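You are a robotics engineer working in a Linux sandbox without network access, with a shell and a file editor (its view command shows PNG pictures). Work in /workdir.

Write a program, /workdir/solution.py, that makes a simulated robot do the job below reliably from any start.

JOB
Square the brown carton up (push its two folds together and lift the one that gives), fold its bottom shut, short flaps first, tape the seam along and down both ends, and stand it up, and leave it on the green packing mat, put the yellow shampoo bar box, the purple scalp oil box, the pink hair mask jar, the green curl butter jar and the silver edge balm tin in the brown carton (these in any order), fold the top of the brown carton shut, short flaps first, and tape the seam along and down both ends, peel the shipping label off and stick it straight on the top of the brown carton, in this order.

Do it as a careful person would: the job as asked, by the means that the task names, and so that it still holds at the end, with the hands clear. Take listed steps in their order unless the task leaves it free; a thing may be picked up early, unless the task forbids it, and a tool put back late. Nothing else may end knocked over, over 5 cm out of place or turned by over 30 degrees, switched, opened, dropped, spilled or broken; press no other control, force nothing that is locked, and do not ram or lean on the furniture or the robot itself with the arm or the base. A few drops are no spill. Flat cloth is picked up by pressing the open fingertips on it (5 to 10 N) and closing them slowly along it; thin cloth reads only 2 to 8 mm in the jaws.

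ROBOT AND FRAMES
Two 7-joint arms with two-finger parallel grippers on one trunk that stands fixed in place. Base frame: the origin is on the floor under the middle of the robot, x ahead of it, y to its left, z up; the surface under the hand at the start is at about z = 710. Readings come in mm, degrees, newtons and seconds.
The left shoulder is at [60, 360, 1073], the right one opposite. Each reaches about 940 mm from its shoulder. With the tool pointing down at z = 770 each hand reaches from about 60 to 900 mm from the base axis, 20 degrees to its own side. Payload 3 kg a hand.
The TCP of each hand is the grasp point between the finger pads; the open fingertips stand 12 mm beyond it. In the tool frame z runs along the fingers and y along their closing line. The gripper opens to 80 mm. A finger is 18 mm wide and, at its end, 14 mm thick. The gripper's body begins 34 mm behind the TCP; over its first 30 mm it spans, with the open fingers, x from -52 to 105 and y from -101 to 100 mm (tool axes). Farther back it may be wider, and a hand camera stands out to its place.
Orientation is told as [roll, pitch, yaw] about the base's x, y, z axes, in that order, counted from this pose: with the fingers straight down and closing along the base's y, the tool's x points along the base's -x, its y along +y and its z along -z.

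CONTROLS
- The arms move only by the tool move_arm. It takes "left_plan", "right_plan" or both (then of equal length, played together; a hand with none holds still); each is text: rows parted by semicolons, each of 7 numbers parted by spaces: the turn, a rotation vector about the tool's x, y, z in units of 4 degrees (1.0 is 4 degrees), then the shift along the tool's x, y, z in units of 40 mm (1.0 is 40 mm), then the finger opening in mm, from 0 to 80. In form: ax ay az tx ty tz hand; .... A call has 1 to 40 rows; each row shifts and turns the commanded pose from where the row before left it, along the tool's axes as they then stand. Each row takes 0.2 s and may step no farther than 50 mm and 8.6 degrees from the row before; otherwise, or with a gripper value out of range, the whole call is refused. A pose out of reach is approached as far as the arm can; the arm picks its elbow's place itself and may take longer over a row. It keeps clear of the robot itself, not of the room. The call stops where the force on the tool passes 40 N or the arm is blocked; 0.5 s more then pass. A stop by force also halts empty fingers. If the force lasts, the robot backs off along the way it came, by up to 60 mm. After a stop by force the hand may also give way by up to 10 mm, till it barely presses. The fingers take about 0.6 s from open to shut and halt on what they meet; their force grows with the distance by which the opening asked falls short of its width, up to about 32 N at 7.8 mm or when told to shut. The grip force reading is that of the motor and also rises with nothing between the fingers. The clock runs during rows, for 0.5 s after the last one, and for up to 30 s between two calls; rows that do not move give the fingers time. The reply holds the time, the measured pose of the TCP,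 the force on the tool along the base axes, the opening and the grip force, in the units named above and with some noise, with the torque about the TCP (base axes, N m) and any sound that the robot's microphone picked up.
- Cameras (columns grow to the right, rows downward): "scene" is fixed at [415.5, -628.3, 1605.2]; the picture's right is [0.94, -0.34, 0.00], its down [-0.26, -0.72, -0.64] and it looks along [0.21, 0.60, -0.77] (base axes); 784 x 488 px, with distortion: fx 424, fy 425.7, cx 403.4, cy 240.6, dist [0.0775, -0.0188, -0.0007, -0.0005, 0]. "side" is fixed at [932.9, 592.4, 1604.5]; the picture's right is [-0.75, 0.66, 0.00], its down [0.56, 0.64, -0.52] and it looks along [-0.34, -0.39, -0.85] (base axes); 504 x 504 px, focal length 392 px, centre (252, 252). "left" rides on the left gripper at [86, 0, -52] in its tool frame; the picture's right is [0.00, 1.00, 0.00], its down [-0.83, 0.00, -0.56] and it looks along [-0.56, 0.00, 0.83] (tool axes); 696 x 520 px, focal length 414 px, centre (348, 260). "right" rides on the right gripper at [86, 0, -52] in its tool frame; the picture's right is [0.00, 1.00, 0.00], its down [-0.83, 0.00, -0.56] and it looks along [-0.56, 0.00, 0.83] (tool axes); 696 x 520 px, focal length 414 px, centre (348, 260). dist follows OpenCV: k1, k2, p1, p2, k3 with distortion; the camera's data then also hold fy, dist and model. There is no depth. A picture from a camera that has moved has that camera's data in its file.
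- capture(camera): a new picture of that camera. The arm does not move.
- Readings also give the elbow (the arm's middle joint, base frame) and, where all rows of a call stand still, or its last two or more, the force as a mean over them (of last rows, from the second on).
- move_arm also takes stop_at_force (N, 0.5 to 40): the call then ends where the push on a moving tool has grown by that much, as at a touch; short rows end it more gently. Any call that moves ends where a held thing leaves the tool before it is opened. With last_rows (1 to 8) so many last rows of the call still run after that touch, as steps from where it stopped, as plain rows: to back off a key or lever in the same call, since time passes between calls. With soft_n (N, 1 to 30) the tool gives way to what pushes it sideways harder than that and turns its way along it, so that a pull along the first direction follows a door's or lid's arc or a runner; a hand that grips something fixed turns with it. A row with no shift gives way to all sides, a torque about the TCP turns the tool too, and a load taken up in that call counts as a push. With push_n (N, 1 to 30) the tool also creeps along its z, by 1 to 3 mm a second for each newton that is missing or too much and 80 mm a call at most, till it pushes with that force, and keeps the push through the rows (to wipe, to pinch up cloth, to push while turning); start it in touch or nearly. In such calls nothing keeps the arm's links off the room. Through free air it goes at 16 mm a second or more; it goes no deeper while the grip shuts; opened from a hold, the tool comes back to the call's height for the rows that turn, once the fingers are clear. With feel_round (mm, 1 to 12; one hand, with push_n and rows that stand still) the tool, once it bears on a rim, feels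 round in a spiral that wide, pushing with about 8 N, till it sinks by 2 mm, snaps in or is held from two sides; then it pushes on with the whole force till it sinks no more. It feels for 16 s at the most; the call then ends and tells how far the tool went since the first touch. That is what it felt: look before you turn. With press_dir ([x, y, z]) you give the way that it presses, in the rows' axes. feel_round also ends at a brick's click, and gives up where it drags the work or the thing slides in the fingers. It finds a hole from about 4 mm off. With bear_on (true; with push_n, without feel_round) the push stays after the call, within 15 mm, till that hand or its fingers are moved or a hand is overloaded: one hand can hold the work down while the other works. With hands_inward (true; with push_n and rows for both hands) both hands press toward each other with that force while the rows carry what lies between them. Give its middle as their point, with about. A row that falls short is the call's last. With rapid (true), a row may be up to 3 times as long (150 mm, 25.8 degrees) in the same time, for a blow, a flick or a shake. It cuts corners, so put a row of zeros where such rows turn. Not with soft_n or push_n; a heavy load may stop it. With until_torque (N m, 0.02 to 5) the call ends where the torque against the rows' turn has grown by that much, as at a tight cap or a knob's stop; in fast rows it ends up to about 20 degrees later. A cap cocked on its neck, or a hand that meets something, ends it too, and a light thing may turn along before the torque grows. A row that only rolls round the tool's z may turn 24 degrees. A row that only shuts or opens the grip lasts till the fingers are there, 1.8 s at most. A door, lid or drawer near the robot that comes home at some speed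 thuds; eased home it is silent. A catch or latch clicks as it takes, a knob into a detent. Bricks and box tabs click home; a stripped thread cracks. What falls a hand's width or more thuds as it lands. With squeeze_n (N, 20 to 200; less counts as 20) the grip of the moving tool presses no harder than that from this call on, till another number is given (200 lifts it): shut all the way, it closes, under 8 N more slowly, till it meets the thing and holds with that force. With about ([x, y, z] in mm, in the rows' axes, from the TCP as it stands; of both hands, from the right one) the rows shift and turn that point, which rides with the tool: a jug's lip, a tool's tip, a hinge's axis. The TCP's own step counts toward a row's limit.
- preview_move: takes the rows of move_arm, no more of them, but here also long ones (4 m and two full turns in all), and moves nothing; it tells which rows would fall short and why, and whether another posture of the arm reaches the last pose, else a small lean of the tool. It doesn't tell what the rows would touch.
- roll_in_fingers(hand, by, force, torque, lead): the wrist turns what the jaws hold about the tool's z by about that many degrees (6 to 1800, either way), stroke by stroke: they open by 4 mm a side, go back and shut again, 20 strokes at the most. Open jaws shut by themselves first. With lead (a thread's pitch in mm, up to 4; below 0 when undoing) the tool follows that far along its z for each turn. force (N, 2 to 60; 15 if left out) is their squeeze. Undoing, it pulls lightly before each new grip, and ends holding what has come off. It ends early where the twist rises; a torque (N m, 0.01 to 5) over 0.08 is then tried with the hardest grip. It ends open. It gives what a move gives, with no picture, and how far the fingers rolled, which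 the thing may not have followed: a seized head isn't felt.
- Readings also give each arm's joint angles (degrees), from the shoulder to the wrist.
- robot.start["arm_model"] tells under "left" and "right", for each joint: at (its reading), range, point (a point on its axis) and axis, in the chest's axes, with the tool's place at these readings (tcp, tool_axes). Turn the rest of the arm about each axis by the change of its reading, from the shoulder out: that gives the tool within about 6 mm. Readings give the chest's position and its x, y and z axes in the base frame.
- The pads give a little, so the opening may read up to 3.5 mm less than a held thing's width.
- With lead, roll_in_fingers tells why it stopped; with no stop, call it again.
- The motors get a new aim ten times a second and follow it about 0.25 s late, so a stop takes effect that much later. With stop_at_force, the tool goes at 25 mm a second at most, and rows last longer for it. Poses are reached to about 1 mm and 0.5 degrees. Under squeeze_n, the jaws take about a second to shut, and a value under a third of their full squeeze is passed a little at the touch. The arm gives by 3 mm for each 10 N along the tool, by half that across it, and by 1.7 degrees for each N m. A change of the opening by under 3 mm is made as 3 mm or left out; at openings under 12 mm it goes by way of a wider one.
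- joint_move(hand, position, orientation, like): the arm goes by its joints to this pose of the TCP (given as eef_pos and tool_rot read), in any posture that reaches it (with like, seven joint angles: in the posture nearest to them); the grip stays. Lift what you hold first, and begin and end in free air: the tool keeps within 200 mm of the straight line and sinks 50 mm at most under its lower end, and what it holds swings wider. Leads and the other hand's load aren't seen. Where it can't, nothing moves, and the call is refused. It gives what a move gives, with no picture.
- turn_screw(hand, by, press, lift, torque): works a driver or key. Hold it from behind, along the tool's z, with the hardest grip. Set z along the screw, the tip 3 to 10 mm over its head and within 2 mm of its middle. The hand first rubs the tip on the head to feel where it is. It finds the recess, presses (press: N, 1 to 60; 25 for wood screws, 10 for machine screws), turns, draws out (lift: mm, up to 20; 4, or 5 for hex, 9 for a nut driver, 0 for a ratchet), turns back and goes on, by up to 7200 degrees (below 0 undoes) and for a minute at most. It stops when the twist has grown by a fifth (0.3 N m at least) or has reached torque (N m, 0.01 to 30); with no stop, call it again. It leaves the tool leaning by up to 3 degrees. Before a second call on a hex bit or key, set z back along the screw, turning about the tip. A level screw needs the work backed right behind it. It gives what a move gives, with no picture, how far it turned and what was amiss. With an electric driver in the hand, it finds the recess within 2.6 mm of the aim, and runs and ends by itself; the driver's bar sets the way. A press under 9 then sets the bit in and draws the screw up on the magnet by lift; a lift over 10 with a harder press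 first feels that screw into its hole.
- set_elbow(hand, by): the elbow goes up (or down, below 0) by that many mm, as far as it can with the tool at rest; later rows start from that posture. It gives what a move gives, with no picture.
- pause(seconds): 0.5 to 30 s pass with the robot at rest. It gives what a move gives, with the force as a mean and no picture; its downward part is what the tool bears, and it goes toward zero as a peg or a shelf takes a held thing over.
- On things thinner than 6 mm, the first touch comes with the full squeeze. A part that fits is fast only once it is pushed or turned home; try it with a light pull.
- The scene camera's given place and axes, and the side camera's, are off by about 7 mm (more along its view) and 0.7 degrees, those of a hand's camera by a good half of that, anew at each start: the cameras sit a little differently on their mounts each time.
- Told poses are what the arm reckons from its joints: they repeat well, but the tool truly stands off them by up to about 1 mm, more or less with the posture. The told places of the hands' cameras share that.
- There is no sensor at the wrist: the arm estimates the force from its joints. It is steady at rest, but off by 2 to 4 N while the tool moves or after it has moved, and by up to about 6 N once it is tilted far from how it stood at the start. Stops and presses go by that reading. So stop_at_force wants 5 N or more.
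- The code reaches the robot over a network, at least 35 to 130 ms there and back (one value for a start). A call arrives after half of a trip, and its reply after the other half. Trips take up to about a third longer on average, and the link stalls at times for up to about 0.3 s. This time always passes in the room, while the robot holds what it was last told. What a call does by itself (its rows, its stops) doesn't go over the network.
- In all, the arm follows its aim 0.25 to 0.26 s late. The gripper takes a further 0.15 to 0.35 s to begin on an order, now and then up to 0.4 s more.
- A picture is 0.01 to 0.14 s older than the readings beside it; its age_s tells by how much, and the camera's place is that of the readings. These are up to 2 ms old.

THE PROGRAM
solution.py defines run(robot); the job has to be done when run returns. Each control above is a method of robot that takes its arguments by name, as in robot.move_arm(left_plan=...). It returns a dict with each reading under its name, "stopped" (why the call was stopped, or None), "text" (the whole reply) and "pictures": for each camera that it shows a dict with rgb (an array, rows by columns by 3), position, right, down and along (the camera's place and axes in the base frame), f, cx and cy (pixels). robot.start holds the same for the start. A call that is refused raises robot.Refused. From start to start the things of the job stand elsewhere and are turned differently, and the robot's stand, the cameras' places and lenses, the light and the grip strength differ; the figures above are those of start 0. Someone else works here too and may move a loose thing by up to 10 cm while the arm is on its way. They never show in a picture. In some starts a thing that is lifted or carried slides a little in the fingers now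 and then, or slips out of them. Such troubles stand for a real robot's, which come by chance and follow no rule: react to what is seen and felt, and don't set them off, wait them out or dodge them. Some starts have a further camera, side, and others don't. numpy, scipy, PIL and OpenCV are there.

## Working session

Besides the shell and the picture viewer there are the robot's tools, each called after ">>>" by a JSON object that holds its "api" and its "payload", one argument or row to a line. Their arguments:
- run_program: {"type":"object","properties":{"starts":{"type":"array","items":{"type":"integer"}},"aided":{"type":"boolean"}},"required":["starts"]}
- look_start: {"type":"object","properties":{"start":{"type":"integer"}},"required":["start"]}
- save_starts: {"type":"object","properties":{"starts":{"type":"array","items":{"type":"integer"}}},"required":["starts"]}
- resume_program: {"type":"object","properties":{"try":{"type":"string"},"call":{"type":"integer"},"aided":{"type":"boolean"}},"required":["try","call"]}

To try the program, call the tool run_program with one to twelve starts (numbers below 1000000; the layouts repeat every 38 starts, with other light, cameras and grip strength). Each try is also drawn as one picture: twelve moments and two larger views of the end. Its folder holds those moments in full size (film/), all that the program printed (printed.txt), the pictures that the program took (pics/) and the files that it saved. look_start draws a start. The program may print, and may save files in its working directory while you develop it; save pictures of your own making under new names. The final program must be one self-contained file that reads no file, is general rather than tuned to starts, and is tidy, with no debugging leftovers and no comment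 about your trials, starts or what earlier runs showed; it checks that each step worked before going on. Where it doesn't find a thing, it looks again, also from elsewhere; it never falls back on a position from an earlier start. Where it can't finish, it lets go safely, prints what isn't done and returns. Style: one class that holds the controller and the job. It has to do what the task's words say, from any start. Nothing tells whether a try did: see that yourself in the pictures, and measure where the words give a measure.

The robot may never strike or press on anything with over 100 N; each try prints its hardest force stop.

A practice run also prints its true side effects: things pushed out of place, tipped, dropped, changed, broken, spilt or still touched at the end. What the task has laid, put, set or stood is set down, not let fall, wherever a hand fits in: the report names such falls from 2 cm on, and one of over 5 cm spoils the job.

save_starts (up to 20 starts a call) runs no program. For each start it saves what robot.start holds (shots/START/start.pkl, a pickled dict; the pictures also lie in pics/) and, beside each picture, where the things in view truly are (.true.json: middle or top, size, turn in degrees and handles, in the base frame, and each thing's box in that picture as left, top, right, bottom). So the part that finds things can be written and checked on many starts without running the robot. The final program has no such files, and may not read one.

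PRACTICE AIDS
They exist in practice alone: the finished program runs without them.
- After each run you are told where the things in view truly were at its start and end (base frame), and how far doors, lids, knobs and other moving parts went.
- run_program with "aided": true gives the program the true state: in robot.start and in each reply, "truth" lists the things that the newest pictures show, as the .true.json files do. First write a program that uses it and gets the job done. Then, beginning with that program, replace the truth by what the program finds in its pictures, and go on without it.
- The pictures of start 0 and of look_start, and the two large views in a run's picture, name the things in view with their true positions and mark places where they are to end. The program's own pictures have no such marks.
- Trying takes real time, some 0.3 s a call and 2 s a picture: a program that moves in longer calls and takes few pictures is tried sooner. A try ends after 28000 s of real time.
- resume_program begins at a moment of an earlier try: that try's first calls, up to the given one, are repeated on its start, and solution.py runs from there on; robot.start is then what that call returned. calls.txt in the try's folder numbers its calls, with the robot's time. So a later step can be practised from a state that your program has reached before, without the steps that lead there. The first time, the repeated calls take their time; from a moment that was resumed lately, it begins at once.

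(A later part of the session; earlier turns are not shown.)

```bash
cd /workdir && sed -n 480,1000p src/c_job.py | head -c 29000
```

```text
        """Crease the long flaps down onto the short ones. They spring back to a roof."""
        end = self.shape[0]
        frame = self.carton @ shift(0, 0, CREASE[end])
        angles = [-10, 0, 10, 20, 30, 45, 60, 75, 85, 92, 98]

        def push(side, angle, gap=0.0):
            if end == 'bottom':
                return outer_face(frame, side, WIDE, angle, 52 - angle / 12, 25, gap)
            return outer_face(frame, side, WIDE, angle, 62 - angle / 8, 35, gap, -35)

        def hold(z):
            return frame @ shift(-7, 33, z) @ rx(-12) @ shift(0, 0, 12) @ edgewise(1)

        if end == 'bottom':
            self.pair(lambda s: raised(push(s, -10, 12), 70), opening=80)
            self.pair(lambda s: push(s, -10, 12))
            self.pair(push, angles[:5], step=12)
            if max(norm(self.force(h)) for h in HANDS) > 22:
                raise RuntimeError('the long flaps jam on the short ones')
            self.pair(push, angles[5:], step=12)
        else:
            # Over the goods the short flaps do not stay flat, so one hand holds them until a long flap covers them.
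            self.go(hold(110), raised(push(-1, -15, 15), 70), jaws=dict.fromkeys(HANDS, 80))
            self.go(hold(50), push(-1, -15, 15))
            self.go(hold(-11), step=12)
            self.go(right=[push(-1, a) for a in angles], step=12)
            self.go([shift(0, 10, 0) @ hold(30), shift(0, 30, 0) @ hold(110), raised(push(1, -15, 15), 70), push(1, -15, 15)])
            self.go([push(1, a) for a in angles], step=12)
        self.wait(4)
        self.go(*[[push(s, a) for a in (90, 75, 60, 45)] + [raised(push(s, 40), 60)] for s in SIDES], step=15)

    # ------------------------------------------------------------------ taping

    def gun_grip(self, place, share=1.0):
        """The grasp on the handle, tilted left as far as the hand needs to stay over the label feeder, or a share of that."""
        def tilted(tilt):
            return place @ GUN_HANDLE @ rx(-tilt) @ inv(GUN_HANDLE) @ GUN_GRIP @ ry(1)

        for tilt in range(0, 21, 2):
            body = apply(inv(self.label) @ tilted(tilt), [(x, y, -34) for x in (-20, 20) for y in range(-101, 0, 10)])
            if not np.any((np.abs(body[:, :2] - FEEDER_MIDDLE) < 68).all(1) & (body[:, 2] < 2)):
                break
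        return tilted(tilt * share)

    def take_gun(self):
        """The place that it is first taken from is its home, to which it goes back even if it slips from the hand."""
        def grab():
            self.see_gun()
            grip = self.gun_grip(self.gun)
            self.go(right=grip @ shift(0, 0, -70), jaws={'right': 50})
            self.go(right=grip, step=20)
            self.go(jaws={'right': 0}, rest=4)
            if not self.holds('right'):
                raise RuntimeError('the hand missed the tape gun')
            if self.gun_home is None:
                self.gun_home = self.gun
            home = self.gun_grip(self.gun_home, 0.7)
            self.way_back['right'] = [shift(-30, 0, 160) @ home], home
            self.go(right=raised(grip, 40), step=15)
            if not 19 < self.opening('right') < 25:
                raise RuntimeError('the tape gun lies askew in the hand')

        self.until(lambda: self.holds('right'), grab)

    def put_gun_back(self):
        self.put_down('right', *self.way_back['right'])

    def gun_is_home(self):
        self.see_gun()
        return apart(self.gun, self.gun_home) < 30 and angle_between(self.gun, self.gun_home) < 15

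    def tidy_gun(self):
        if not self.gun_is_home():
            self.until(self.gun_is_home, lambda: (self.take_gun(), self.put_gun_back()))
        self.gun_home = None

    def tape_seam(self):
        """Run the gun up the far wall, along the seam and down the near wall, then tip it to cut the tape."""
        seam = self.carton @ shift(0, 0, CREASE[self.shape[0]]) @ rz(180)
        roller = GUN_ROLLER.copy()
        tail = -45
        last = [-135, tail, 0]
        slew = np.clip(0.05 * seam[1, 3], 0, 3)

        def gun(u, z, lean=0.0):
            return seam @ shift(u, 0, z) @ rz(slew * np.clip(u / LONG, -1, 1)) @ GUN_UPRIGHT @ rz(lean) @ shift(*-roller) @ GUN_GRIP

        def roll(*way, step=8, rest=0):
            last[:len(way[-1])] = way[-1]
            self.go(right=[gun(*w) for w in way], step=step, swing=3, rest=rest)
            if not 19 < self.opening('right') < 27:
                raise RuntimeError('the tape gun has shifted in the hand')

        def dab(z):
            """A steady push on the far wall would only twist the gun in the jaws; a quick one makes the tape take hold."""
            rips = self.sounds.count('rip')
            for u, up in ((-107, 0), (-103, 4)):
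                roll((-125, z + up), step=25)
                roll((u, z + up), step=25)
                roll((-125, z + up), step=25)
                if self.sounds.count('rip') > rips:
                    return

        def press_near(z):
            return seam @ shift(89, 0, z) @ ry(25) @ shift(-9, 0, 12) @ rz(180) @ DOWN

        def press_far(z, aside=0.0):
            return seam @ rz(180) @ shift(35, 20 + aside, z) @ rx(-25) @ shift(0, -9, 12) @ edgewise(1)

        self.take_gun()
        self.go(press_near(80), raised(self.gun @ GUN_GRIP, 190), jaws={'left': 68}, step=30)
        # The fingers close in step with the flaps that they push down, or one of them would drag the carton aside.
        for a in (52, 56, 60, 65, 70, 76):
            self.go(press_near(55 * cosd(a) + BOARD * sind(a)), jaws={'left': 2 * (WIDE - 55 * sind(a) + BOARD * cosd(a))}, step=12)
        self.jaws['left'] = 40
        self.bear_down('left', press_near, -3, 19, step=12)
        try:
            self.go(right=[shift(0, -220, 0) @ gun(-135, 0), gun(-135, tail + 5)], step=25)
            self.sounds.clear()
            for z in (tail, -30, -12):
                dab(z)
            if 'rip' not in self.sounds:
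                raise RuntimeError('the tape did not take hold')
            roll((-122, 28), (-96, 28), step=15, rest=2)
            free = self.force('right')[2]
            for _ in range(3):
                roll((-94, 10), step=4, rest=2)
                missing = 9 - (self.force('right')[2] - free)
                roller[0] -= np.clip(missing / 2.2, -5, 5)
                if abs(missing) < 3:
                    break
            roll((-70, 8, 8), (0, 8, 8), step=6)
            self.go([press_near(40), shift(0, 200, 60) @ press_near(40), press_far(70, 170)], step=25)
            roll((92, 8, 10), (96, 9.5, 35), step=6)
            self.go(press_far(40), jaws={'left': 80}, step=30)
            self.bear_down('left', press_far, -3, 17)
            roll((104, 9.5, 44), (115, 8, 50), (124, 2, 62), (126, -6, 78))
            roll((114, -6, 78), (109, -38, 78), step=4)
            self.sounds.clear()
            for lean in (48, 44, 40, 36):
                roll((113, -40, lean))
                if 'snap' in self.sounds:
                    break
        finally:
            u, z, lean = last
            if abs(u) > LONG and z < 9:
                self.move(right=[gun(np.sign(u) * 135, z + 2, min(lean, 48)), gun(np.sign(u) * 145, z + 20, min(lean, 48))], step=8, swing=3)
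            up = [raised(self.aim['left'], 63), shift(0, 200, 123) @ self.aim['left']]
            self.move(up, [raised(self.aim['right'], 50), shift(30, -190, 0) @ gun(np.clip(u * 1.2, -130, 130), 30, min(lean, 20))], step=25)
        self.put_gun_back()

    def seam_is_taped(self):
        """Look at the seam from before and from behind the carton: the tape has to run along it and down both ends."""
        end = self.shape[0]
        roof, shut = (end, 90, 52), (end, 90, 90)
        self.see_carton(shut, roof)
        top = self.carton @ shift(0, 0, CREASE[end])
        hand = HANDS[int(top[1, 3] < 0)]
        views, tails = list(self.views), []
        for frame, pose in ((top @ rz(180), shift(-100, 0, 100) @ ry(8)), (top, shift(-144, 0, 135) @ ry(-11))):
            views.append(self.look_from(hand, frame @ pose @ DOWN))
            tails += list(tape_shows(views[-1], frame @ shift(-LONG - BOARD, 0, 0) @ ry(90), (10, 30), 0.04))
            self.step_back()
        seam = np.any([tape_shows(v, raised(top, BOARD), range(-95, 96, 19)) for v in views], 0)
        self.shape = shut if seam.mean() > 0.5 else roof
        return seam.all() and all(tails)

    def tape(self):
        self.until(self.seam_is_taped, self.tape_seam)
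        self.tidy_gun()

    # ------------------------------------------------------------------ standing it up

    def stand_upright(self):
        """Tip the carton onto the left fingers, take its upper top flap with the right, and turn it over."""
        base = self.carton
        outer, height = WIDE + BOARD, CREASE['bottom'] + BOARD / 2

        def tipped(angle):
            return base @ shift(0, outer - 1.5, 0) @ rx(-angle) @ shift(0, 1.5 - outer, 0)

        def against(angle, point, normal, R):
            body = inv(base) @ tipped(angle)
            return base @ touch(apply(body, point), body[:3, :3] @ normal, R)

        def press(angle, gap):
            return against(angle, [0, outer - 16, height + gap], [0, 0, 1], edgewise(1, 22))

        def push(angle, gap=0.0):
            return against(angle, [0, -outer - gap, 162], [0, -1, 0], edgewise(-1, 45))

        def catch(angle, gap=0.0):
            if angle <= 50:
                return against(angle, [0, outer + gap, height - 22], [0, 1, 0], edgewise(1, 45))
            edge = apply(inv(base) @ tipped(angle), [0, outer, height])
            return base @ shift(*edge) @ edgewise(1, 45) @ shift(9, 0, 10)

        self.go(press(0, 50), raised(push(0, 40), 100), jaws=dict.fromkeys(HANDS, 80))
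        self.go(press(0, 5), push(0, 10), step=25)
        free = self.force('left')[2]
        self.go(press(0, -1.5), push(0, 1), step=4, rest=2)
        gap = -1.5 + np.clip((self.force('left')[2] - free - 5) * 0.3, -3, 3)
        angles = (0, 5, 10, 15, 20)
        self.go([press(a, gap) for a in angles], [push(a, 1 - a / 20) for a in angles], step=6)
        self.go([press(20, 40), shift(0, 130, 0) @ press(20, 40), shift(0, 40, 20) @ catch(41), catch(41)], step=25)
        self.go(right=[push(a) for a in (26, 32, 36, 39)], step=6)
        self.go(right=push(39, 50), step=20)
        self.go([catch(a) for a in (45, 50, 55, 60)], step=6)

        crease = shift(0, -WIDE - BOARD / 2, FLAP)
        grip = crease @ shift(0, 0, -61) @ ry(20) @ rx(180) @ DOWN
        held = tipped(60) @ crease @ rx(-22) @ inv(crease)
        self.go(right=[shift(0, -60, 90) @ held @ grip, held @ grip @ shift(0, 0, -60)], step=25)
        self.go(right=held @ grip, step=15)
        self.pinch_flap('right')
        self.go([shift(0, 45, 45) @ catch(60), shift(0, 110, 200) @ catch(60)], raised(self.aim['right'], 10), step=25)
        goal = self.spot('across')
        start, end = apply(held, [0, 0, 114]), goal[:3, 3] + [0, 0, 80]
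        path = []
        for t in np.linspace(0, 1, 7)[1:]:
            place = start * (1 - t) + end * t + [0, 0, 55 * sind(180 * t)]
            path.append(shift(*place) @ rz(yaw_of(base) * (1 - t) + 90 * t) @ rx(-82 - 98 * t) @ shift(0, 0, -114) @ grip)
        self.go(self.parking(1), path[0], step=30)
        self.go(right=path[1:], step=20, swing=5)
        self.set_down('right', 25)
        self.go(jaws={'right': 40}, rest=1)
        self.go(right=raised(self.aim['right'], 100))
        self.carton = goal

    # ------------------------------------------------------------------ filling

    def spread_longs(self):
        """Bend the long top flaps a little outward. The carton is turned for that, and back."""
        self.pinch_longs(0.0)
        self.swivel('along', (0.0, 0.0))
        frame = self.carton @ shift(0, 0, CREASE['top'])
        self.pair(lambda s, a: long_pinch(frame, -s, 62, a), (12, 24, 35), step=10, swing=4)
        self.wait(3)
        self.pair(lambda s, a: long_pinch(frame, -s, 62, a), (24, 12), step=10, swing=4)
        self.shape = SPREAD
        self.swivel('across', (12.0, 3.0))
        self.let_go_of_longs()

    def bend_shorts_out(self):
        """Lay the short top flaps flat outside, so that the hand gets down to the floor of the carton."""
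        frame = self.carton @ rz(-90) @ shift(0, 0, CREASE['top'] - 2)
        angles = [0, 15, 30, 45, 60, 75, 90, 100, 110, 120, 130, 140]
        self.pair(lambda s: raised(inner_face(frame, s, 0, 15), 100), opening=80)
        self.pair(lambda s: inner_face(frame, s, 0, 10), step=25)
        self.pair(lambda s, a: inner_face(frame, s, a), angles, step=12)
        self.wait(3)
        self.pair(lambda s, a: inner_face(frame, s, a), [125, 110, 95, 80, 65], step=15)

    def room(self, name, grip, held=False):
        """How far the left arm in this grasp stays from the carton, the other goods and what stands behind the mat."""
        balls = arm_spheres(grip, self.gape(name) if not held else self.sizes[name][1])
        if balls is None:
            return -np.inf
        if held:
            length, _, height = self.sizes[name]
            balls = np.vstack([balls, [*grip[:3, 3] - [0, 0, height / 2], np.hypot(length, height) / 2]])
        boxes = [(self.carton @ shift(0, 0, 90), [LONG + 5, WIDE + 22, 90]),
                 (self.carton @ shift(0, 0, 106), [LONG + FLAP + 4, WIDE + 4, 12]),
                 (shift(self.mat[0] + 200, self.mat[1] - 115, TABLE) @ ry(36) @ shift(100, 0, 160), [100, 215, 170])]
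        boxes += [(raised(T, -self.sizes[n][2] / 2), np.array(self.sizes[n]) / 2 * (1 if 'box' in n else [0.9, 0.9, 1]))
                  for n, T in self.goods.items() if n != name]
        return min([clearance(balls, *box) for box in boxes] + [(balls[:, 2] - balls[:, 3]).min() - TABLE + 12])

    def gape(self, name):
        return min(self.sizes[name][1] + 28, 80)

    def plan_pick(self, name, place, leans=(LEAN, 0, 22, 30, 38, -13, -22, -30), tilts=(0, -12, 12, -22, 22)):
        """The score, yaw, lean and tilt of the best grasp: one with room, and like the one that loading needs."""
        length, width, _ = self.sizes[name]
        yaws = np.arange(-360, 361, 180) + yaw_of(place) if length > width else np.arange(-240, 121, 15)
        plans = [(-np.inf, 0, LEAN, 0)]
        for yaw, lean, tilt in itertools.product(filter(lambda a: wrist_allows(place, a), yaws), leans, tilts):
            grip = grasp(place, yaw, lean, tilt)
            room = self.room(name, grip) if arm_spheres(self.over(grip)) is not None else -np.inf
            score = min(room, 20) + min(room - 8, 0) - 0.35 * abs(lean - LEAN) - 0.6 * abs(tilt) - 0.02 * abs(yaw)
            plans.append((score, yaw, lean, tilt))
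        return max(plans)

    @staticmethod
    def over(grip):
        """A pose well above a grasp, drawn in toward the shoulder where the arm is stretched."""
        away = grip[:2, 3] - SHOULDER[:2]
        return shift(*(-away / norm(away) * np.clip(norm(away) - 760, 0, 60)), 200) @ grip

    def midway(self, yaw):
        """A pose high over the goods, with the hand turned half way to this yaw."""
        return shift(min(self.carton[0, 3] - 40, 600), self.carton[1, 3] + 290, 985) @ rz(yaw / 2) @ DOWN

    def carry(self, name, start, goal):
        """Carry one of the goods upright and low, round the others, between grasps given as x, y, yaw, lean and tilt."""
        def pose(key, lift):
            return grasp(shift(*key[:2], TABLE + lift + self.sizes[name][2]), *key[2:])

        def lowest(key):
            return next((lift for lift in range(55, 230, 15) if self.room(name, pose(key, lift), True) > 8), 1000)

        def way(via):
            keys = [start]
            for a, b in ((start, via), (via, goal)):
                keys += list(np.linspace(a, b, int((np.abs(b - a) / [24, 24, 7, 7, 7]).max()) + 2)[1:])
            lifts = ndimage.maximum_filter1d([lowest(key) for key in keys], 3)
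            near = sum(norm(key[:2] - T[:2, 3]) < 60 for key in keys for n, T in self.goods.items() if n != name)
            return lifts.sum() + 100 * near, [pose(key, min(lift, 230)) for key, lift in zip(keys, lifts)]

        start, goal = np.array(start, float), np.array(goal, float)
        spots = [(start[:2] + goal[:2]) / 2] + [(x, goal[1] + y) for x in (450, 550, 650, 750) for y in (0, 80, 160)]
        vias = [np.r_[spot, start[2] + share * (goal[2] - start[2]), start[3:]] for spot in spots for share in (0, 0.5)]
        self.go(min(map(way, vias), key=lambda w: w[0])[1], step=36)

    def pick(self, name, make_room=True):
        """Grip one of the goods with the left hand. Returns the x, y, yaw, lean and tilt of the grasp."""
        self.see_good(name)
        score, *pose = self.plan_pick(name, self.goods[name])
        if score == -np.inf:
            raise RuntimeError('the %s is out of reach' % name)
        grip = grasp(self.goods[name], *pose)
        neighbours = [n for n, T in self.goods.items() if n != name and apart(T, grip) < 75]
        if make_room and neighbours and self.room(name, grip) < 0:
            self.set_aside(neighbours[0], self.pick(neighbours[0], False))
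            return self.pick(name, False)
        self.go([self.midway(pose[0]), self.over(grip), raised(grip, 45)], jaws={'left': self.gape(name)})
        self.go(grip, step=15, stop_at_force=10)
        self.go(jaws={'left': 0}, rest=1)
        if abs(self.opening('left') - self.sizes[name][1] + 1.5) > 5:
            raise RuntimeError('the hand missed the %s' % name)
        self.way_back['left'] = [self.midway(pose[0]), self.over(grip)], grip
        return (*grip[:2, 3], *pose)

    def set_aside(self, name, start):
        """Put the thing that the hand has gripped down on a free spot, where it can be taken with ease."""
        def merit(plan):
            place, yaw = plan
            return min(self.room(name, grasp(place, yaw, *start[3:])), self.plan_pick(name, place, [LEAN], [0])[0])

        spots = [(self.mat[0] + x, self.mat[1] + 172, MAT) for x in range(-115, 60, 35)] + self.vacated
        spots = [raised(shift(*p), self.sizes[name][2]) for p in spots]
        place, yaw = max(((p @ rz(a), a) for p in spots for a in range(-195, 121, 15) if wrist_allows(p, a)), key=merit)
        grip = grasp(place, yaw, *start[3:])
        self.carry(name, start, (*place[:2, 3], yaw, *start[3:]))
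        self.put_down('left', [raised(grip, 50)], grip)
        self.go([self.over(grip), self.midway(yaw)])
        self.goods[name] = place

    def load(self, name):
        """Take one of the goods and set it down in its place in the carton."""
        start = self.pick(name)
        if abs(start[3] - LEAN) > 18 or start[4]:
            self.set_aside(name, start)
            start = self.pick(name)
        frame = self.carton @ rz(-90)
        along, slant, lowest = SLOTS[name]
        _, width, height = self.sizes[name]
        if name == 'green jar' and self.sizes['yellow box'] != GOODS['yellow box']:
            along, slant = -along, -slant

        def slot(z, y=along, tilt=slant):
            return frame @ shift(7, y, z - MAT) @ rx(tilt) @ ry(LEAN) @ DOWN

        passing = MAT + CREASE['top'] + 27 + height
        self.carry(name, start, (*slot(passing, 255)[:2, 3], yaw_of(frame), LEAN, 0))
        self.go([slot(passing, 215, 0), slot(passing, 80, 0), slot(passing - 5)], step=36)
        self.go(slot(lowest + 35 + height - GOODS[name][2]), step=15)
        self.move(slot(lowest), step=5, stop_at_force=6)
        if not self.holds('left') or self.aim['left'][2, 3] > MAT + CREASE['top']:
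            raise RuntimeError('the %s did not go into the carton' % name)
        self.go(jaws={'left': width + 8}, rest=1)
        self.note_packed(name)
        self.go([slot(830), slot(970)], step=25)

    def note_packed(self, name):
        place = self.goods.pop(name)
        self.vacated.append((*place[:2, 3], place[2, 3] - self.sizes[name][2]))
        self.packed.append(name)

    def is_packed(self, name):
        """Whether this thing was let go in the carton, or else has slipped from the hand and shows in it."""
        self.see_carton()
        if name in self.goods:
            view = self.look_from('left', self.carton @ rz(-90) @ shift(20, 0, 270) @ ry(22) @ DOWN)
            score, place, _ = max((find_good(view, name, self.carton[:2, 3], 130, MAT + z) for z in (6, 40)), key=lambda f: f[0])
            if score > 0.55 and (np.abs(apply(inv(self.carton), place[:3, 3])[:2]) < [LONG, WIDE]).all():
                self.note_packed(name)
            self.step_back()
        return name in self.packed

    def fill(self):
        self.until(lambda: self.see_carton() == SPREAD, self.spread_longs)
        self.bring_to('across')
        self.until(lambda: self.flaps_are(OPEN_WIDE, SPREAD), self.bend_shorts_out)
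        for name in GOODS:
            if name not in self.goods:
                self.see_good(name)
        for name in SLOTS:
            self.until(lambda: self.is_packed(name), lambda: self.load(name), 4)

    def raise_shorts(self):
        """Get under the short flaps, which lie flat outside, and bring them upright."""
        frame = self.carton @ rz(-90) @ shift(0, 0, CREASE['top'] - 4)

        def under(side, angle, gap=0.0, out=0.0, up=0.0):
            return outer_face(frame @ shift(0, side * out, up), side, LONG, angle, 64, np.interp(angle, [-60, 20], [35, 25]), gap)

        self.pair(lambda s: under(s, -88, 4, 28, 150), opening=80)
        self.pair(lambda s, out: under(s, -88, 4, out), [28, 0], step=25)
        self.pair(under, [-80, -65, -50, -35, -15, 0, 15, 30, 45], step=10)
        self.wait(3)
        self.pair(lambda s, v: under(s, *v), [(25,), (5,), (-15, 10), (-15, 10, 20, 90)], step=20)

    # ------------------------------------------------------------------ label

    def peel_label(self):
        """Scoop the overhanging end of the label up between the open fingers, pinch it, and draw the label off."""
        self.see_label()
        scoop = (-68, -21), (-52, -21), (-52, -12), (-49.5, -1), (-43, 10), (-36, 17), (-30, 20)
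        self.go(self.parking(1), lower_tip(self.label, -68, 100, 80), jaws={'left': 8, 'right': 80})
        self.go(right=lower_tip(self.label, -68, 20, 80), step=25)
        self.go(right=[lower_tip(self.label, x, z, 80) for x, z in scoop], step=8)
        for opening in (60, 40, 20, 0):
            self.go(right=lower_tip(self.label, *scoop[-1], opening), jaws={'right': opening}, step=4, rest=1)
        self.go(right=[lower_tip(self.label, x, z) for x, z in ((-20, 50), (0, 80), (0, 170))], step=10)

    def stick_label(self):
        """Lay the label along the right half of the top, and press it on."""
        top = self.carton @ shift(-3, -33, CREASE['top'] + 2)

        def dab(x, z):
            return top @ shift(x + 3, 10, z) @ rz(-15) @ rx(-30) @ shift(0, -9, 12) @ edgewise(1)

        self.peel_label()
        self.go(right=[lower_tip(top, 0, 150, 0, 50), lower_tip(top, 4, 98, 0, 45)], step=25)
        self.go(right=[lower_tip(top, x, z, 0, 45) for x, z in ((4, 80), (-16, 56), (-27, 34), (-31, 20))], step=5)
        # The glue holds on to the lower finger, so the other hand keeps the label down while that finger draws out.
        self.go([shift(30, 150, 40) @ dab(40, 20), dab(40, 20), dab(40, 6)], step=30)
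        self.bear_down('left', lambda z: dab(40, z), -2, 9, step=2)
        self.go(right=lower_tip(top, -31, 20, 16, 45), jaws={'right': 16}, step=4, rest=2)
        self.go(right=[lower_tip(top, x, z, 16, 45) for x, z in ((-55, 19), (-70, 21))], step=6)
        self.move(right=[top @ shift(0, y, z) @ inv(top) @ self.aim['right'] for y, z in ((-60, 25), (-200, 170))])
        for x in (0, -38):
            self.go([raised(self.aim['left'], 14), dab(x, 12), dab(x, 5)], step=20)
            self.bear_down('left', lambda z: dab(x, z), -2, 9, step=2)
        self.go([dab(-38, 30), shift(0, 150, 130) @ dab(0, 30)])

    def label_is_on(self):
        """Whether the label lies on the top, along the seam."""
        self.see_carton()
        top = self.carton @ shift(0, 0, CREASE['top'] + BOARD)
        view = self.look_down('right', top[:2, 3])
        fits = [fit_label(view, top @ shift(x, y, 0)) for x in (-15, 0, 15) for y in (-40, -25)]
        steps, place = max(fits, key=lambda fit: fit[0].sum())
        self.step_back()
        return np.sort(steps)[1] > 0.15 and abs(wrap(yaw_of(place) - yaw_of(top), 90)) < 10

    def is_on_mat(self):
        corners = apply(self.carton, rectangle((-LONG - BOARD, LONG + BOARD), (-WIDE - BOARD, WIDE + BOARD)))
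        return (np.abs(corners[:, :2] - self.mat) < MAT_HALF).all()

    def push_onto_mat(self):
        """A carton that was drawn over the near edge of the mat, to be within reach, is pushed back."""
        goal = on_mat(self.mat[0] - 22, self.carton[1, 3])

        def push(frame, gap=0.0):
            return frame @ shift(-LONG - BOARD - 9 - gap, 0, CREASE['top'] - 12) @ DOWN

        self.go(right=raised(push(self.carton, 15), 90), jaws={'right': 80})
        self.go(right=push(self.carton, 15), step=20)
        self.go(right=[push(blend(self.carton, goal, t)) for t in (0, 0.5, 1)], step=6, swing=2)
        self.go(right=[push(goal, 20), raised(push(goal, 20), 90)], step=20)
        self.carton = goal

    # ------------------------------------------------------------------ the job

    def stand_up(self):
        self.until(lambda: self.see_carton(FLAT, LYING, TUBE) == TUBE, self.erect, 6)

    def fold_bottom(self):
        self.bring_to('tube')
        self.until(lambda: self.flaps_are(BOTTOM_SHORTS, TUBE), self.fold_shorts)
        self.bring_to('along')
        self.until(lambda: self.flaps_are(BOTTOM_ROOF, BOTTOM_SHORTS), self.fold_longs)

    def turn_upright(self):
        def is_upright():
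            self.see_carton(UPRIGHT, BOTTOM_SHUT)
            self.shape = UPRIGHT if abs(yaw_of(self.carton)) > 45 else BOTTOM_SHUT
            return self.shape == UPRIGHT

        self.until(is_upright, self.stand_upright)

    def fold_top(self):
        self.until(lambda: self.flaps_are(SPREAD, OPEN_WIDE), self.raise_shorts)
        self.until(lambda: self.flaps_are(TOP_SHORTS, SPREAD), self.fold_shorts)
        self.bring_to('along')
        self.until(lambda: self.flaps_are(TOP_ROOF, TOP_SHORTS), self.fold_longs)

    def put_label_on(self):
        self.until(self.label_is_on, self.stick_label)

    def leave_on_mat(self):
        if not self.is_on_mat():
            self.until(lambda: self.see_carton() and self.is_on_mat(), self.push_onto_mat)

    def run(self):
        steps = [('find the things', self.survey), ('square the carton up', self.stand_up), ('fold the bottom', self.fold_bottom),
                 ('tape the bottom', self.tape), ('stand the carton up', self.turn_upright), ('put the goods in', self.fill),
                 ('fold the top', self.fold_top), ('tape the top', self.tape), ('stick the label on', self.put_label_on),
                 ('leave the carton on the mat', self.leave_on_mat)]
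        while steps:
            try:
                steps[0][1]()
            except (RuntimeError, self.robot.Refused) as trouble:
                with contextlib.suppress(RuntimeError, self.robot.Refused):
                    self.draw_clear()
                print('Stopped, as %s. Not done: %s.' % (trouble, ', '.join(name for name, _ in steps)))
                return
            steps.pop(0)
        print('The carton is packed, taped and labelled.')
```

```bash
cd /workdir && cat src/z_dev.py src/y_run.py && cat dev/sum.sh && dev/mk.sh && tail -20 solution.py && ls runs | tail -30 && df -h . | tail -1
```

```text
import pickle, sys, traceback
NAMES = {'silver tin': 'silver edge balm tin', 'yellow box': 'yellow shampoo bar box', 'pink jar': 'pink hair mask jar', 'purple box': 'purple scalp oil box', 'green jar': 'green curl butter jar'}
def r1(v, n=0): return str(np.round(np.asarray(v, float), n).tolist() if n else np.round(np.asarray(v, float)).astype(int).tolist()).replace(' ', '')
class Aided(Packer):
    """logs only; truth (if any) is never used for control"""
    count = 0
    def __init__(s, robot):
        super().__init__(robot); s.logf = open('log.txt', 'w'); s.known = {}; s.fresh = {}; s.calls = 0; s.learn()
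    def log(s, *a): print(*a, file=s.logf, flush=True)
    def learn(s, reply=None):
        s.fresh = {t['name']: t for t in (reply or s.now).get('truth') or []}
        for n, t in s.fresh.items():
            if n in s.known and 'carton' not in n and 'gun' not in n and 'centre' in t and t['centre'][2] < 750 and s.known[n]['centre'][2] < 750 and norm(np.subtract(t['centre'], s.known[n]['centre'])) > 5:
                s.log('MOVED', n, r1(s.known[n]['centre']), r1(t['centre']), t.get('tilt'))
        s.known.update(s.fresh)
    def state(s):
        d = s.fresh; c = d.get('brown carton'); g = d.get('red tape gun')
        o = ['C%s y%.0f t%.0f' % (r1(c['centre']), c['yaw'], c['tilt'])] if c else []
        o += sorted(''.join(w[0] for w in n.split()[2:]) + '=%.0f' % t['now'] for n, t in d.items() if 'now' in t and abs(t['now']) > 1.5 and n[13:] not in ('back wall',))
        if g and g['centre'][2] > 741: o.append('G%s t%.0f' % (r1(g['centre']), g['tilt']))
        g = d.get('shipping label')
        if g and abs(g['centre'][2] - 785) > 1: o.append('LAB%s y%.0f t%.0f' % (r1(g['centre']), g['yaw'], g['tilt']))
        return ' '.join(o)
    def where(s):
        f = sys._getframe(2)
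        while f.f_code.co_name in ('move', 'go', 'pair', 'roll', '<lambda>', 'wait', 'note', 'lift', 'travel', '<listcomp>', 'look_from', 'look_down', 'picture'): f = f.f_back
        return '%s:%d' % (f.f_code.co_name, f.f_lineno)
    def note(s, reply):
        super().note(reply); s.learn(); s.calls += 1
        extra = [l for l in reply['text'].split('\n') if not l.startswith(('left_', 'right_', 'time', 'chest', 'left joints', 'right joints', 'stops so', 'pict', 'truth'))]
        s.log('%4.0f #%d %-18s' % (reply['time_s'], s.calls, s.where()), ' | '.join('%s F%s M%s o%.1f' % (r1(reply[h + '_eef_pos']), r1(s.force(h)), r1(s.moment(h)[1], 2), s.opening(h)) for h in HANDS), s.state(), ' '.join(extra)[:200])
        if reply['stopped'] and 'as much as was asked' not in reply['text'] or 'short' in reply['text']:
            s.log('      q', r1(reply['left_joint angles']), r1(reply['right_joint angles']))
    def shot(s, cam, tag):
        r = s.robot.capture(camera=cam); s.learn(r); p = r['pictures'][cam]; s.calls += 1
        s.count += 1; name = '%03d_%s_%s' % (s.count, tag.replace('_', '-').replace(' ', '-'), cam)
        cv2.imwrite(name + '.png', np.asarray(p['rgb'])[:, :, ::-1])
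        pickle.dump({'pic': {k: p[k] for k in p if k != 'rgb'}, 'truth': r.get('truth'), 'tool': {h: s.tool(h) for h in HANDS}, 'guess': s.carton, 'shape': s.shape, 'mat': s.mat, 'mounts': s.mounts,
                     'state': {k: v for k, v in vars(s).items() if k in ('mat', 'mounts', 'carton', 'shape', 'skew', 'gun', 'gun_home', 'label', 'goods', 'sizes', 'packed', 'vacated')}, 'call': s.calls}, open(name + '.pkl', 'wb'))
        return p
    def picture(s, hand):
        view = read_picture(s.shot(hand, s.where().split(':')[0]), hand); view.pose = view.told @ s.mounts[hand]
        return view
    def see_carton(s, *shapes):
        old = s.carton; r = super().see_carton(*shapes)
        s.log('LOOK %d' % s.count, s.shape, r1(s.carton[:2, 3]), '%.1f' % yaw_of(s.carton), 'skew %.0f' % s.skew, 'off', r1((s.carton - old)[:2, 3]), '%.0f' % wrap(yaw_of(s.carton) - yaw_of(old), 180), s.state())
        return r
    def seek(s, hand, name, *a):
        n0 = s.count; r = super().seek(hand, name, *a); t = s.known.get({'tape gun': 'red tape gun', 'label': 'shipping label'}.get(name) or NAMES[name])
        s.log('SEEK %d' % s.count, name, s.count - n0, r1(r[0][:3, 3]), '%.0f' % yaw_of(r[0]), 'tilt %.0f' % np.degrees(np.arccos(min(r[0][2, 2], 1))), r[1:], 'err %s' % r1(r[0][:2, 3] - t['centre'][:2], 1) if t else '')
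        return r
    def until(s, done, action, tries=3):
        def act():
            try: action()
            except RuntimeError as e:
                at = [(f.name, f.lineno) for f in traceback.extract_tb(e.__traceback__)[1:] if f.name not in ('<lambda>', 'go', 'pair', 'until', 'act')][:3]
                s.log('TROUBLE', e, at); print('%.0f' % s.now['time_s'], str(e)[:110].replace('a hand did not get where it was sent', ''), at[-1]); raise
        def check():
            ok = done()
            if not ok and done.__name__ not in ('<lambda>',) or not ok and action.__name__ not in ('erect', '<lambda>', 'grab'): s.log('UNDONE', action.__name__); print('%.0f' % s.now['time_s'], 'undone', action.__name__)
            return ok
        super().until(check, act, tries)
    def survey(s):
        super().survey(); t = s.known.get('green packing mat')
        s.log('MAT', r1(s.mat, 1), t and t['top'])
def run(robot):
    b = Aided(robot); b.run()
    b.log('END', r1(b.mat, 1), [r1(M[:3, 3], 1) for M in b.mounts.values()])
    b.shot('scene', 'end')


def run(robot):
    Packer(robot).run()
#!/bin/bash
# dev/sum.sh RUNNO : troubles and end state of each start
for d in /workdir/runs/$1_*; do echo "== ${d##*/} $(tail -1 $d/printed.txt | cut -c1-90)"; grep "TROUBLE\|UNDONE" $d/log.txt | sed 's/a hand did not get where it was sent//; s/ (the readings.*measured one//; s/; the commanded pose is now the measured one//; s/the force on the tool//' | cut -c1-170; done
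        s.log('SEEK %d' % s.count, name, s.count - n0, r1(r[0][:3, 3]), '%.0f' % yaw_of(r[0]), 'tilt %.0f' % np.degrees(np.arccos(min(r[0][2, 2], 1))), r[1:], 'err %s' % r1(r[0][:2, 3] - t['centre'][:2], 1) if t else '')
        return r
    def until(s, done, action, tries=3):
        def act():
            try: action()
            except RuntimeError as e:
                at = [(f.name, f.lineno) for f in traceback.extract_tb(e.__traceback__)[1:] if f.name not in ('<lambda>', 'go', 'pair', 'until', 'act')][:3]
                s.log('TROUBLE', e, at); print('%.0f' % s.now['time_s'], str(e)[:110].replace('a hand did not get where it was sent', ''), at[-1]); raise
        def check():
            ok = done()
            if not ok and done.__name__ not in ('<lambda>',) or not ok and action.__name__ not in ('erect', '<lambda>', 'grab'): s.log('UNDONE', action.__name__); print('%.0f' % s.now['time_s'], 'undone', action.__name__)
            return ok
        super().until(check, act, tries)
    def survey(s):
        super().survey(); t = s.known.get('green packing mat')
        s.log('MAT', r1(s.mat, 1), t and t['top'])
def run(robot):
    b = Aided(robot); b.run()
    b.log('END', r1(b.mat, 1), [r1(M[:3, 3], 1) for M in b.mounts.values()])
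    b.shot('scene', 'end')
078_start127
078_start128
078_start129
078_start130
079_start0
080_start127
081_start18
081_start22
081_start27
081_start28
081_start33
081_start34
082_start131
082_start132
082_start133
082_start134
082_start136
082_start137
082_start138
082_start139
082_start140
082_start142
082_start143
082_start145
083_start0
083_start12
083_start19
083_start26
083_start3
083_start35
/dev/vda        252G  6.7G   75G   9% /
```

>>> {"api": "run_program", "payload": {
  "starts": [131,132,137,140,142,134,146,147,148,149,150,151],
  "aided": true
}}

```text
start 131: the program ran to its end; ended at 881 s after 454 calls; force stops 0; side effects: none; picture: runs/084_start131/film.png
truly, at the start (base frame, mm): brown carton middle [602.0, -33.0, 714.0], turned -149.0 degrees; green packing mat top [610.0, 5.0, 712.0], turned -90.0 degrees; yellow shampoo bar box middle [841.0, 340.0, 725.0], turned -122.0 degrees; brown carton inside top [580.0, 6.0, 790.0], turned -149.0 degrees; purple scalp oil box middle [710.0, 398.0, 727.0], turned -52.0 degrees; pink hair mask jar middle [496.0, 442.0, 731.0], turned -103.0 degrees; green curl butter jar middle [463.0, 328.0, 731.0], turned 9.0 degrees; silver edge balm tin middle [609.0, 305.0, 724.0], turned -101.0 degrees; shipping label middle [501.0, -436.0, 785.0], turned -104.0 degrees; brown carton back top flap middle [519.0, -186.0, 723.0], turned to 0.0 degrees (shut 90.0, open 0.0); brown carton back wall middle [474.0, -110.0, 723.0], turned to 178.0 degrees (shut 90.0, open 0.0); brown carton back bottom flap middle [428.0, -33.0, 723.0], turned to 0.0 degrees (shut 90.0, open 0.0); red tape gun middle [586.0, -289.0, 739.0], turned 1.0 degrees; brown carton right bottom flap middle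 [404.0, -52.0, 716.0], turned to -0.0 degrees (shut 90.0, open 0.0); brown carton front top flap middle [648.0, -109.0, 714.0], turned to 0.0 degrees (shut 90.0, open 0.0); brown carton left top flap middle [672.0, -90.0, 720.0], turned to 0.0 degrees (shut 90.0, open 0.0)
truly, at the end (base frame, mm): brown carton middle [615.0, -135.0, 764.0], turned 179.0 degrees; green packing mat top [610.0, 5.0, 712.0], turned -90.0 degrees; yellow shampoo bar box middle [546.0, -50.0, 734.0], turned -92.0 degrees; brown carton inside top [617.0, -58.0, 720.0], turned 179.0 degrees; purple scalp oil box middle [617.0, -49.0, 774.0], turned 89.0 degrees; pink hair mask jar middle [617.0, -48.0, 736.0], turned -14.0 degrees; green curl butter jar middle [552.0, -50.0, 770.0], turned 98.0 degrees; silver edge balm tin middle [679.0, -51.0, 733.0], turned -11.0 degrees; shipping label middle [618.0, -88.0, 817.0], turned -90.0 degrees; brown carton front top flap middle [616.0, -97.0, 815.0], turned to 90.2 degrees (shut 90.0, open 0.0); brown carton back top flap middle [611.0, -20.0, 815.0], turned to 90.1 degrees (shut 90.0, open 0.0); red tape gun middle [605.0, -305.0, 739.0], turned -9.0 degrees; brown carton back wall middle [611.0, 19.0, 764.0], turned to 92.6 degrees (shut 90.0, open 0.0); brown carton right top flap middle [545.0, -56.0, 811.0], turned to 89.9 degrees (shut 90.0, open 0.0); label feeder middle [527.0, -442.0, 747.0], turned -104.0 degrees; brown carton left top flap middle [682.0, -61.0, 811.0], turned to 89.9 degrees (shut 90.0, open 0.0)
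truly, parts that move: brown carton back top flap turns from 90 (shut) to 0 (open) degrees: 0 at the start, -34.1 to 90.3 on the way, 90.1 at the end; brown carton back wall turns from 90 (shut) to 0 (open) degrees: 178 at the start, 45 to 178 on the way, 92.6 at the end; brown carton back bottom flap turns from 90 (shut) to 0 (open) degrees: 0 at the start, -2.4 to 90.3 on the way, 90 at the end; brown carton right bottom flap turns from 90 (shut) to 0 (open) degrees: -0 at the start, -0 to 153.1 on the way, 89.7 at the end; brown carton front top flap turns from 90 (shut) to 0 (open) degrees: 0 at the start, -33.9 to 90.6 on the way, 90.2 at the end; brown carton left top flap turns from 90 (shut) to 0 (open) degrees: 0 at the start, -141.5 to 130.3 on the way, 89.9 at the end; brown carton left bottom flap turns from 90 (shut) to 0 (open) degrees: 0 at the start, 0 to 154 on the way, 89.7 at the end; brown carton front bottom flap turns from 90 (shut) to 0 (open) degrees: 0 at the start, -1 to 90.3 on the way, 90 at the end
415  (stopped in row 19 (left hand): the held thing left the tool; the command ('carry', 1429)
664  (stopped in row 1 (right hand): the held thing left the tool; the command ('tape_seam', 1227)
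689 undone tape_seam
The carton is packed, taped and labelled.

start 132: the program ran to its end; ended at 882 s after 454 calls; force stops 0; side effects: none; picture: runs/084_start132/film.png
truly, at the start (base frame, mm): brown carton middle [674.0, 55.0, 714.0], turned 152.0 degrees; green packing mat top [660.0, 55.0, 712.0], turned -90.0 degrees; yellow shampoo bar box middle [584.0, 444.0, 725.0], turned -124.0 degrees; brown carton inside top [694.0, 95.0, 790.0], turned 152.0 degrees; purple scalp oil box middle [856.0, 411.0, 727.0], turned -179.0 degrees; pink hair mask jar middle [417.0, 226.0, 731.0], turned 50.0 degrees; green curl butter jar middle [657.0, 329.0, 731.0], turned -59.0 degrees; silver edge balm tin middle [750.0, 467.0, 724.0], turned 180.0 degrees; shipping label middle [735.0, -400.0, 785.0], turned -105.0 degrees; red tape gun middle [683.0, -225.0, 739.0], turned 1.0 degrees; brown carton left top flap middle [661.0, -34.0, 720.0], turned to 0.0 degrees (shut 90.0, open 0.0); brown carton right bottom flap middle [554.0, 214.0, 716.0], turned to -0.0 degrees (shut 90.0, open 0.0); brown carton back bottom flap middle [582.0, 204.0, 723.0], turned to 0.0 degrees (shut 90.0, open 0.0); brown carton front top flap middle [632.0, -23.0, 714.0], turned to 0.0 degrees (shut 90.0, open 0.0); brown carton left wall middle [700.0, 41.0, 720.0], turned to 2.0 degrees (shut 90.0, open 0.0); brown carton back top flap middle [499.0, 46.0, 723.0], turned to 0.0 degrees (shut 90.0, open 0.0)
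truly, at the end (base frame, mm): brown carton middle [645.0, -103.0, 764.0], turned 178.0 degrees; green packing mat top [660.0, 55.0, 712.0], turned -90.0 degrees; yellow shampoo bar box middle [576.0, -17.0, 734.0], turned -92.0 degrees; brown carton inside top [647.0, -26.0, 720.0], turned 178.0 degrees; purple scalp oil box middle [647.0, -17.0, 774.0], turned 89.0 degrees; pink hair mask jar middle [647.0, -20.0, 736.0], turned 148.0 degrees; green curl butter jar middle [581.0, -18.0, 770.0], turned 28.0 degrees; silver edge balm tin middle [705.0, -21.0, 733.0], turned -91.0 degrees; shipping label middle [645.0, -55.0, 817.0], turned -91.0 degrees; brown carton front top flap middle [646.0, -65.0, 815.0], turned to 90.3 degrees (shut 90.0, open 0.0); brown carton back top flap middle [643.0, 13.0, 815.0], turned to 90.2 degrees (shut 90.0, open 0.0); red tape gun middle [690.0, -225.0, 739.0], turned 1.0 degrees; brown carton back wall middle [644.0, 51.0, 764.0], turned to 92.0 degrees (shut 90.0, open 0.0); brown carton right top flap middle [576.0, -23.0, 811.0], turned to 89.9 degrees (shut 90.0, open 0.0); brown carton left top flap middle [713.0, -29.0, 811.0], turned to 89.9 degrees (shut 90.0, open 0.0); label feeder middle [760.0, -407.0, 747.0], turned -105.0 degrees
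truly, parts that move: brown carton left top flap turns from 90 (shut) to 0 (open) degrees: 0 at the start, -132.7 to 130.2 on the way, 89.9 at the end; brown carton right bottom flap turns from 90 (shut) to 0 (open) degrees: -0 at the start, -0.2 to 154.5 on the way, 89.7 at the end; brown carton back bottom flap turns from 90 (shut) to 0 (open) degrees: 0 at the start, -2.4 to 90.4 on the way, 90 at the end; brown carton front top flap turns from 90 (shut) to 0 (open) degrees: 0 at the start, -34.1 to 90.6 on the way, 90.3 at the end; brown carton left wall turns from 90 (shut) to 0 (open) degrees: 2 at the start, 2 to 135 on the way, 88 at the end; brown carton back top flap turns from 90 (shut) to 0 (open) degrees: 0 at the start, -34 to 90.3 on the way, 90.2 at the end; brown carton back wall turns from 90 (shut) to 0 (open) degrees: 178 at the start, 45 to 178 on the way, 92 at the end; brown carton right wall turns from 90 (shut) to 0 (open) degrees: 2 at the start, 2 to 135 on the way, 88 at the end
479 the hand missed the pink jar ('pick', 1446)
690  (stopped in row 3 (right hand): the held thing left the tool; the command ('grab', 1175)
The carton is packed, taped and labelled.

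start 137: the program ran to its end; ended at 825 s after 436 calls; force stops 1, the hardest at 40 N; side effects: none; picture: runs/084_start137/film.png
truly, at the start (base frame, mm): brown carton middle [672.0, 181.0, 714.0], turned -110.0 degrees; green packing mat top [660.0, 155.0, 712.0], turned -90.0 degrees; yellow shampoo bar box middle [653.0, 620.0, 725.0], turned 160.0 degrees; brown carton inside top [630.0, 197.0, 790.0], turned -110.0 degrees; purple scalp oil box middle [784.0, 449.0, 727.0], turned -1.0 degrees; pink hair mask jar middle [576.0, 424.0, 731.0], turned 15.0 degrees; green curl butter jar middle [663.0, 429.0, 731.0], turned 100.0 degrees; silver edge balm tin middle [454.0, 94.0, 724.0], turned -145.0 degrees; shipping label middle [574.0, -307.0, 785.0], turned -99.0 degrees; brown carton back top flap middle [703.0, 10.0, 723.0], turned to 0.0 degrees (shut 90.0, open 0.0); brown carton back wall middle [620.0, 41.0, 723.0], turned to 178.0 degrees (shut 90.0, open 0.0); brown carton right top flap middle [689.0, -17.0, 716.0], turned to -0.0 degrees (shut 90.0, open 0.0); brown carton right wall middle [609.0, 12.0, 716.0], turned to 2.0 degrees (shut 90.0, open 0.0); brown carton back bottom flap middle [537.0, 72.0, 723.0], turned to 0.0 degrees (shut 90.0, open 0.0); red tape gun middle [746.0, -137.0, 739.0], turned -1.0 degrees; brown carton right bottom flap middle [530.0, 42.0, 716.0], turned to -0.0 degrees (shut 90.0, open 0.0)
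truly, at the end (base frame, mm): brown carton middle [634.0, 3.0, 764.0], turned 180.0 degrees; green packing mat top [660.0, 155.0, 712.0], turned -90.0 degrees; yellow shampoo bar box middle [565.0, 88.0, 734.0], turned -90.0 degrees; brown carton inside top [635.0, 80.0, 720.0], turned 180.0 degrees; purple scalp oil box middle [639.0, 88.0, 774.0], turned 87.0 degrees; pink hair mask jar middle [636.0, 89.0, 736.0], turned 105.0 degrees; green curl butter jar middle [569.0, 88.0, 770.0], turned -171.0 degrees; silver edge balm tin middle [696.0, 87.0, 733.0], turned -84.0 degrees; shipping label middle [632.0, 49.0, 817.0], turned -90.0 degrees; brown carton front top flap middle [634.0, 41.0, 815.0], turned to 90.3 degrees (shut 90.0, open 0.0); brown carton back top flap middle [628.0, 118.0, 815.0], turned to 90.1 degrees (shut 90.0, open 0.0); brown carton back wall middle [628.0, 156.0, 764.0], turned to 92.6 degrees (shut 90.0, open 0.0); brown carton right top flap middle [563.0, 82.0, 811.0], turned to 90.0 degrees (shut 90.0, open 0.0); label feeder middle [599.0, -311.0, 747.0], turned -99.0 degrees; brown carton left top flap middle [700.0, 78.0, 811.0], turned to 90.0 degrees (shut 90.0, open 0.0); red tape gun middle [750.0, -133.0, 739.0], turned 0.0 degrees
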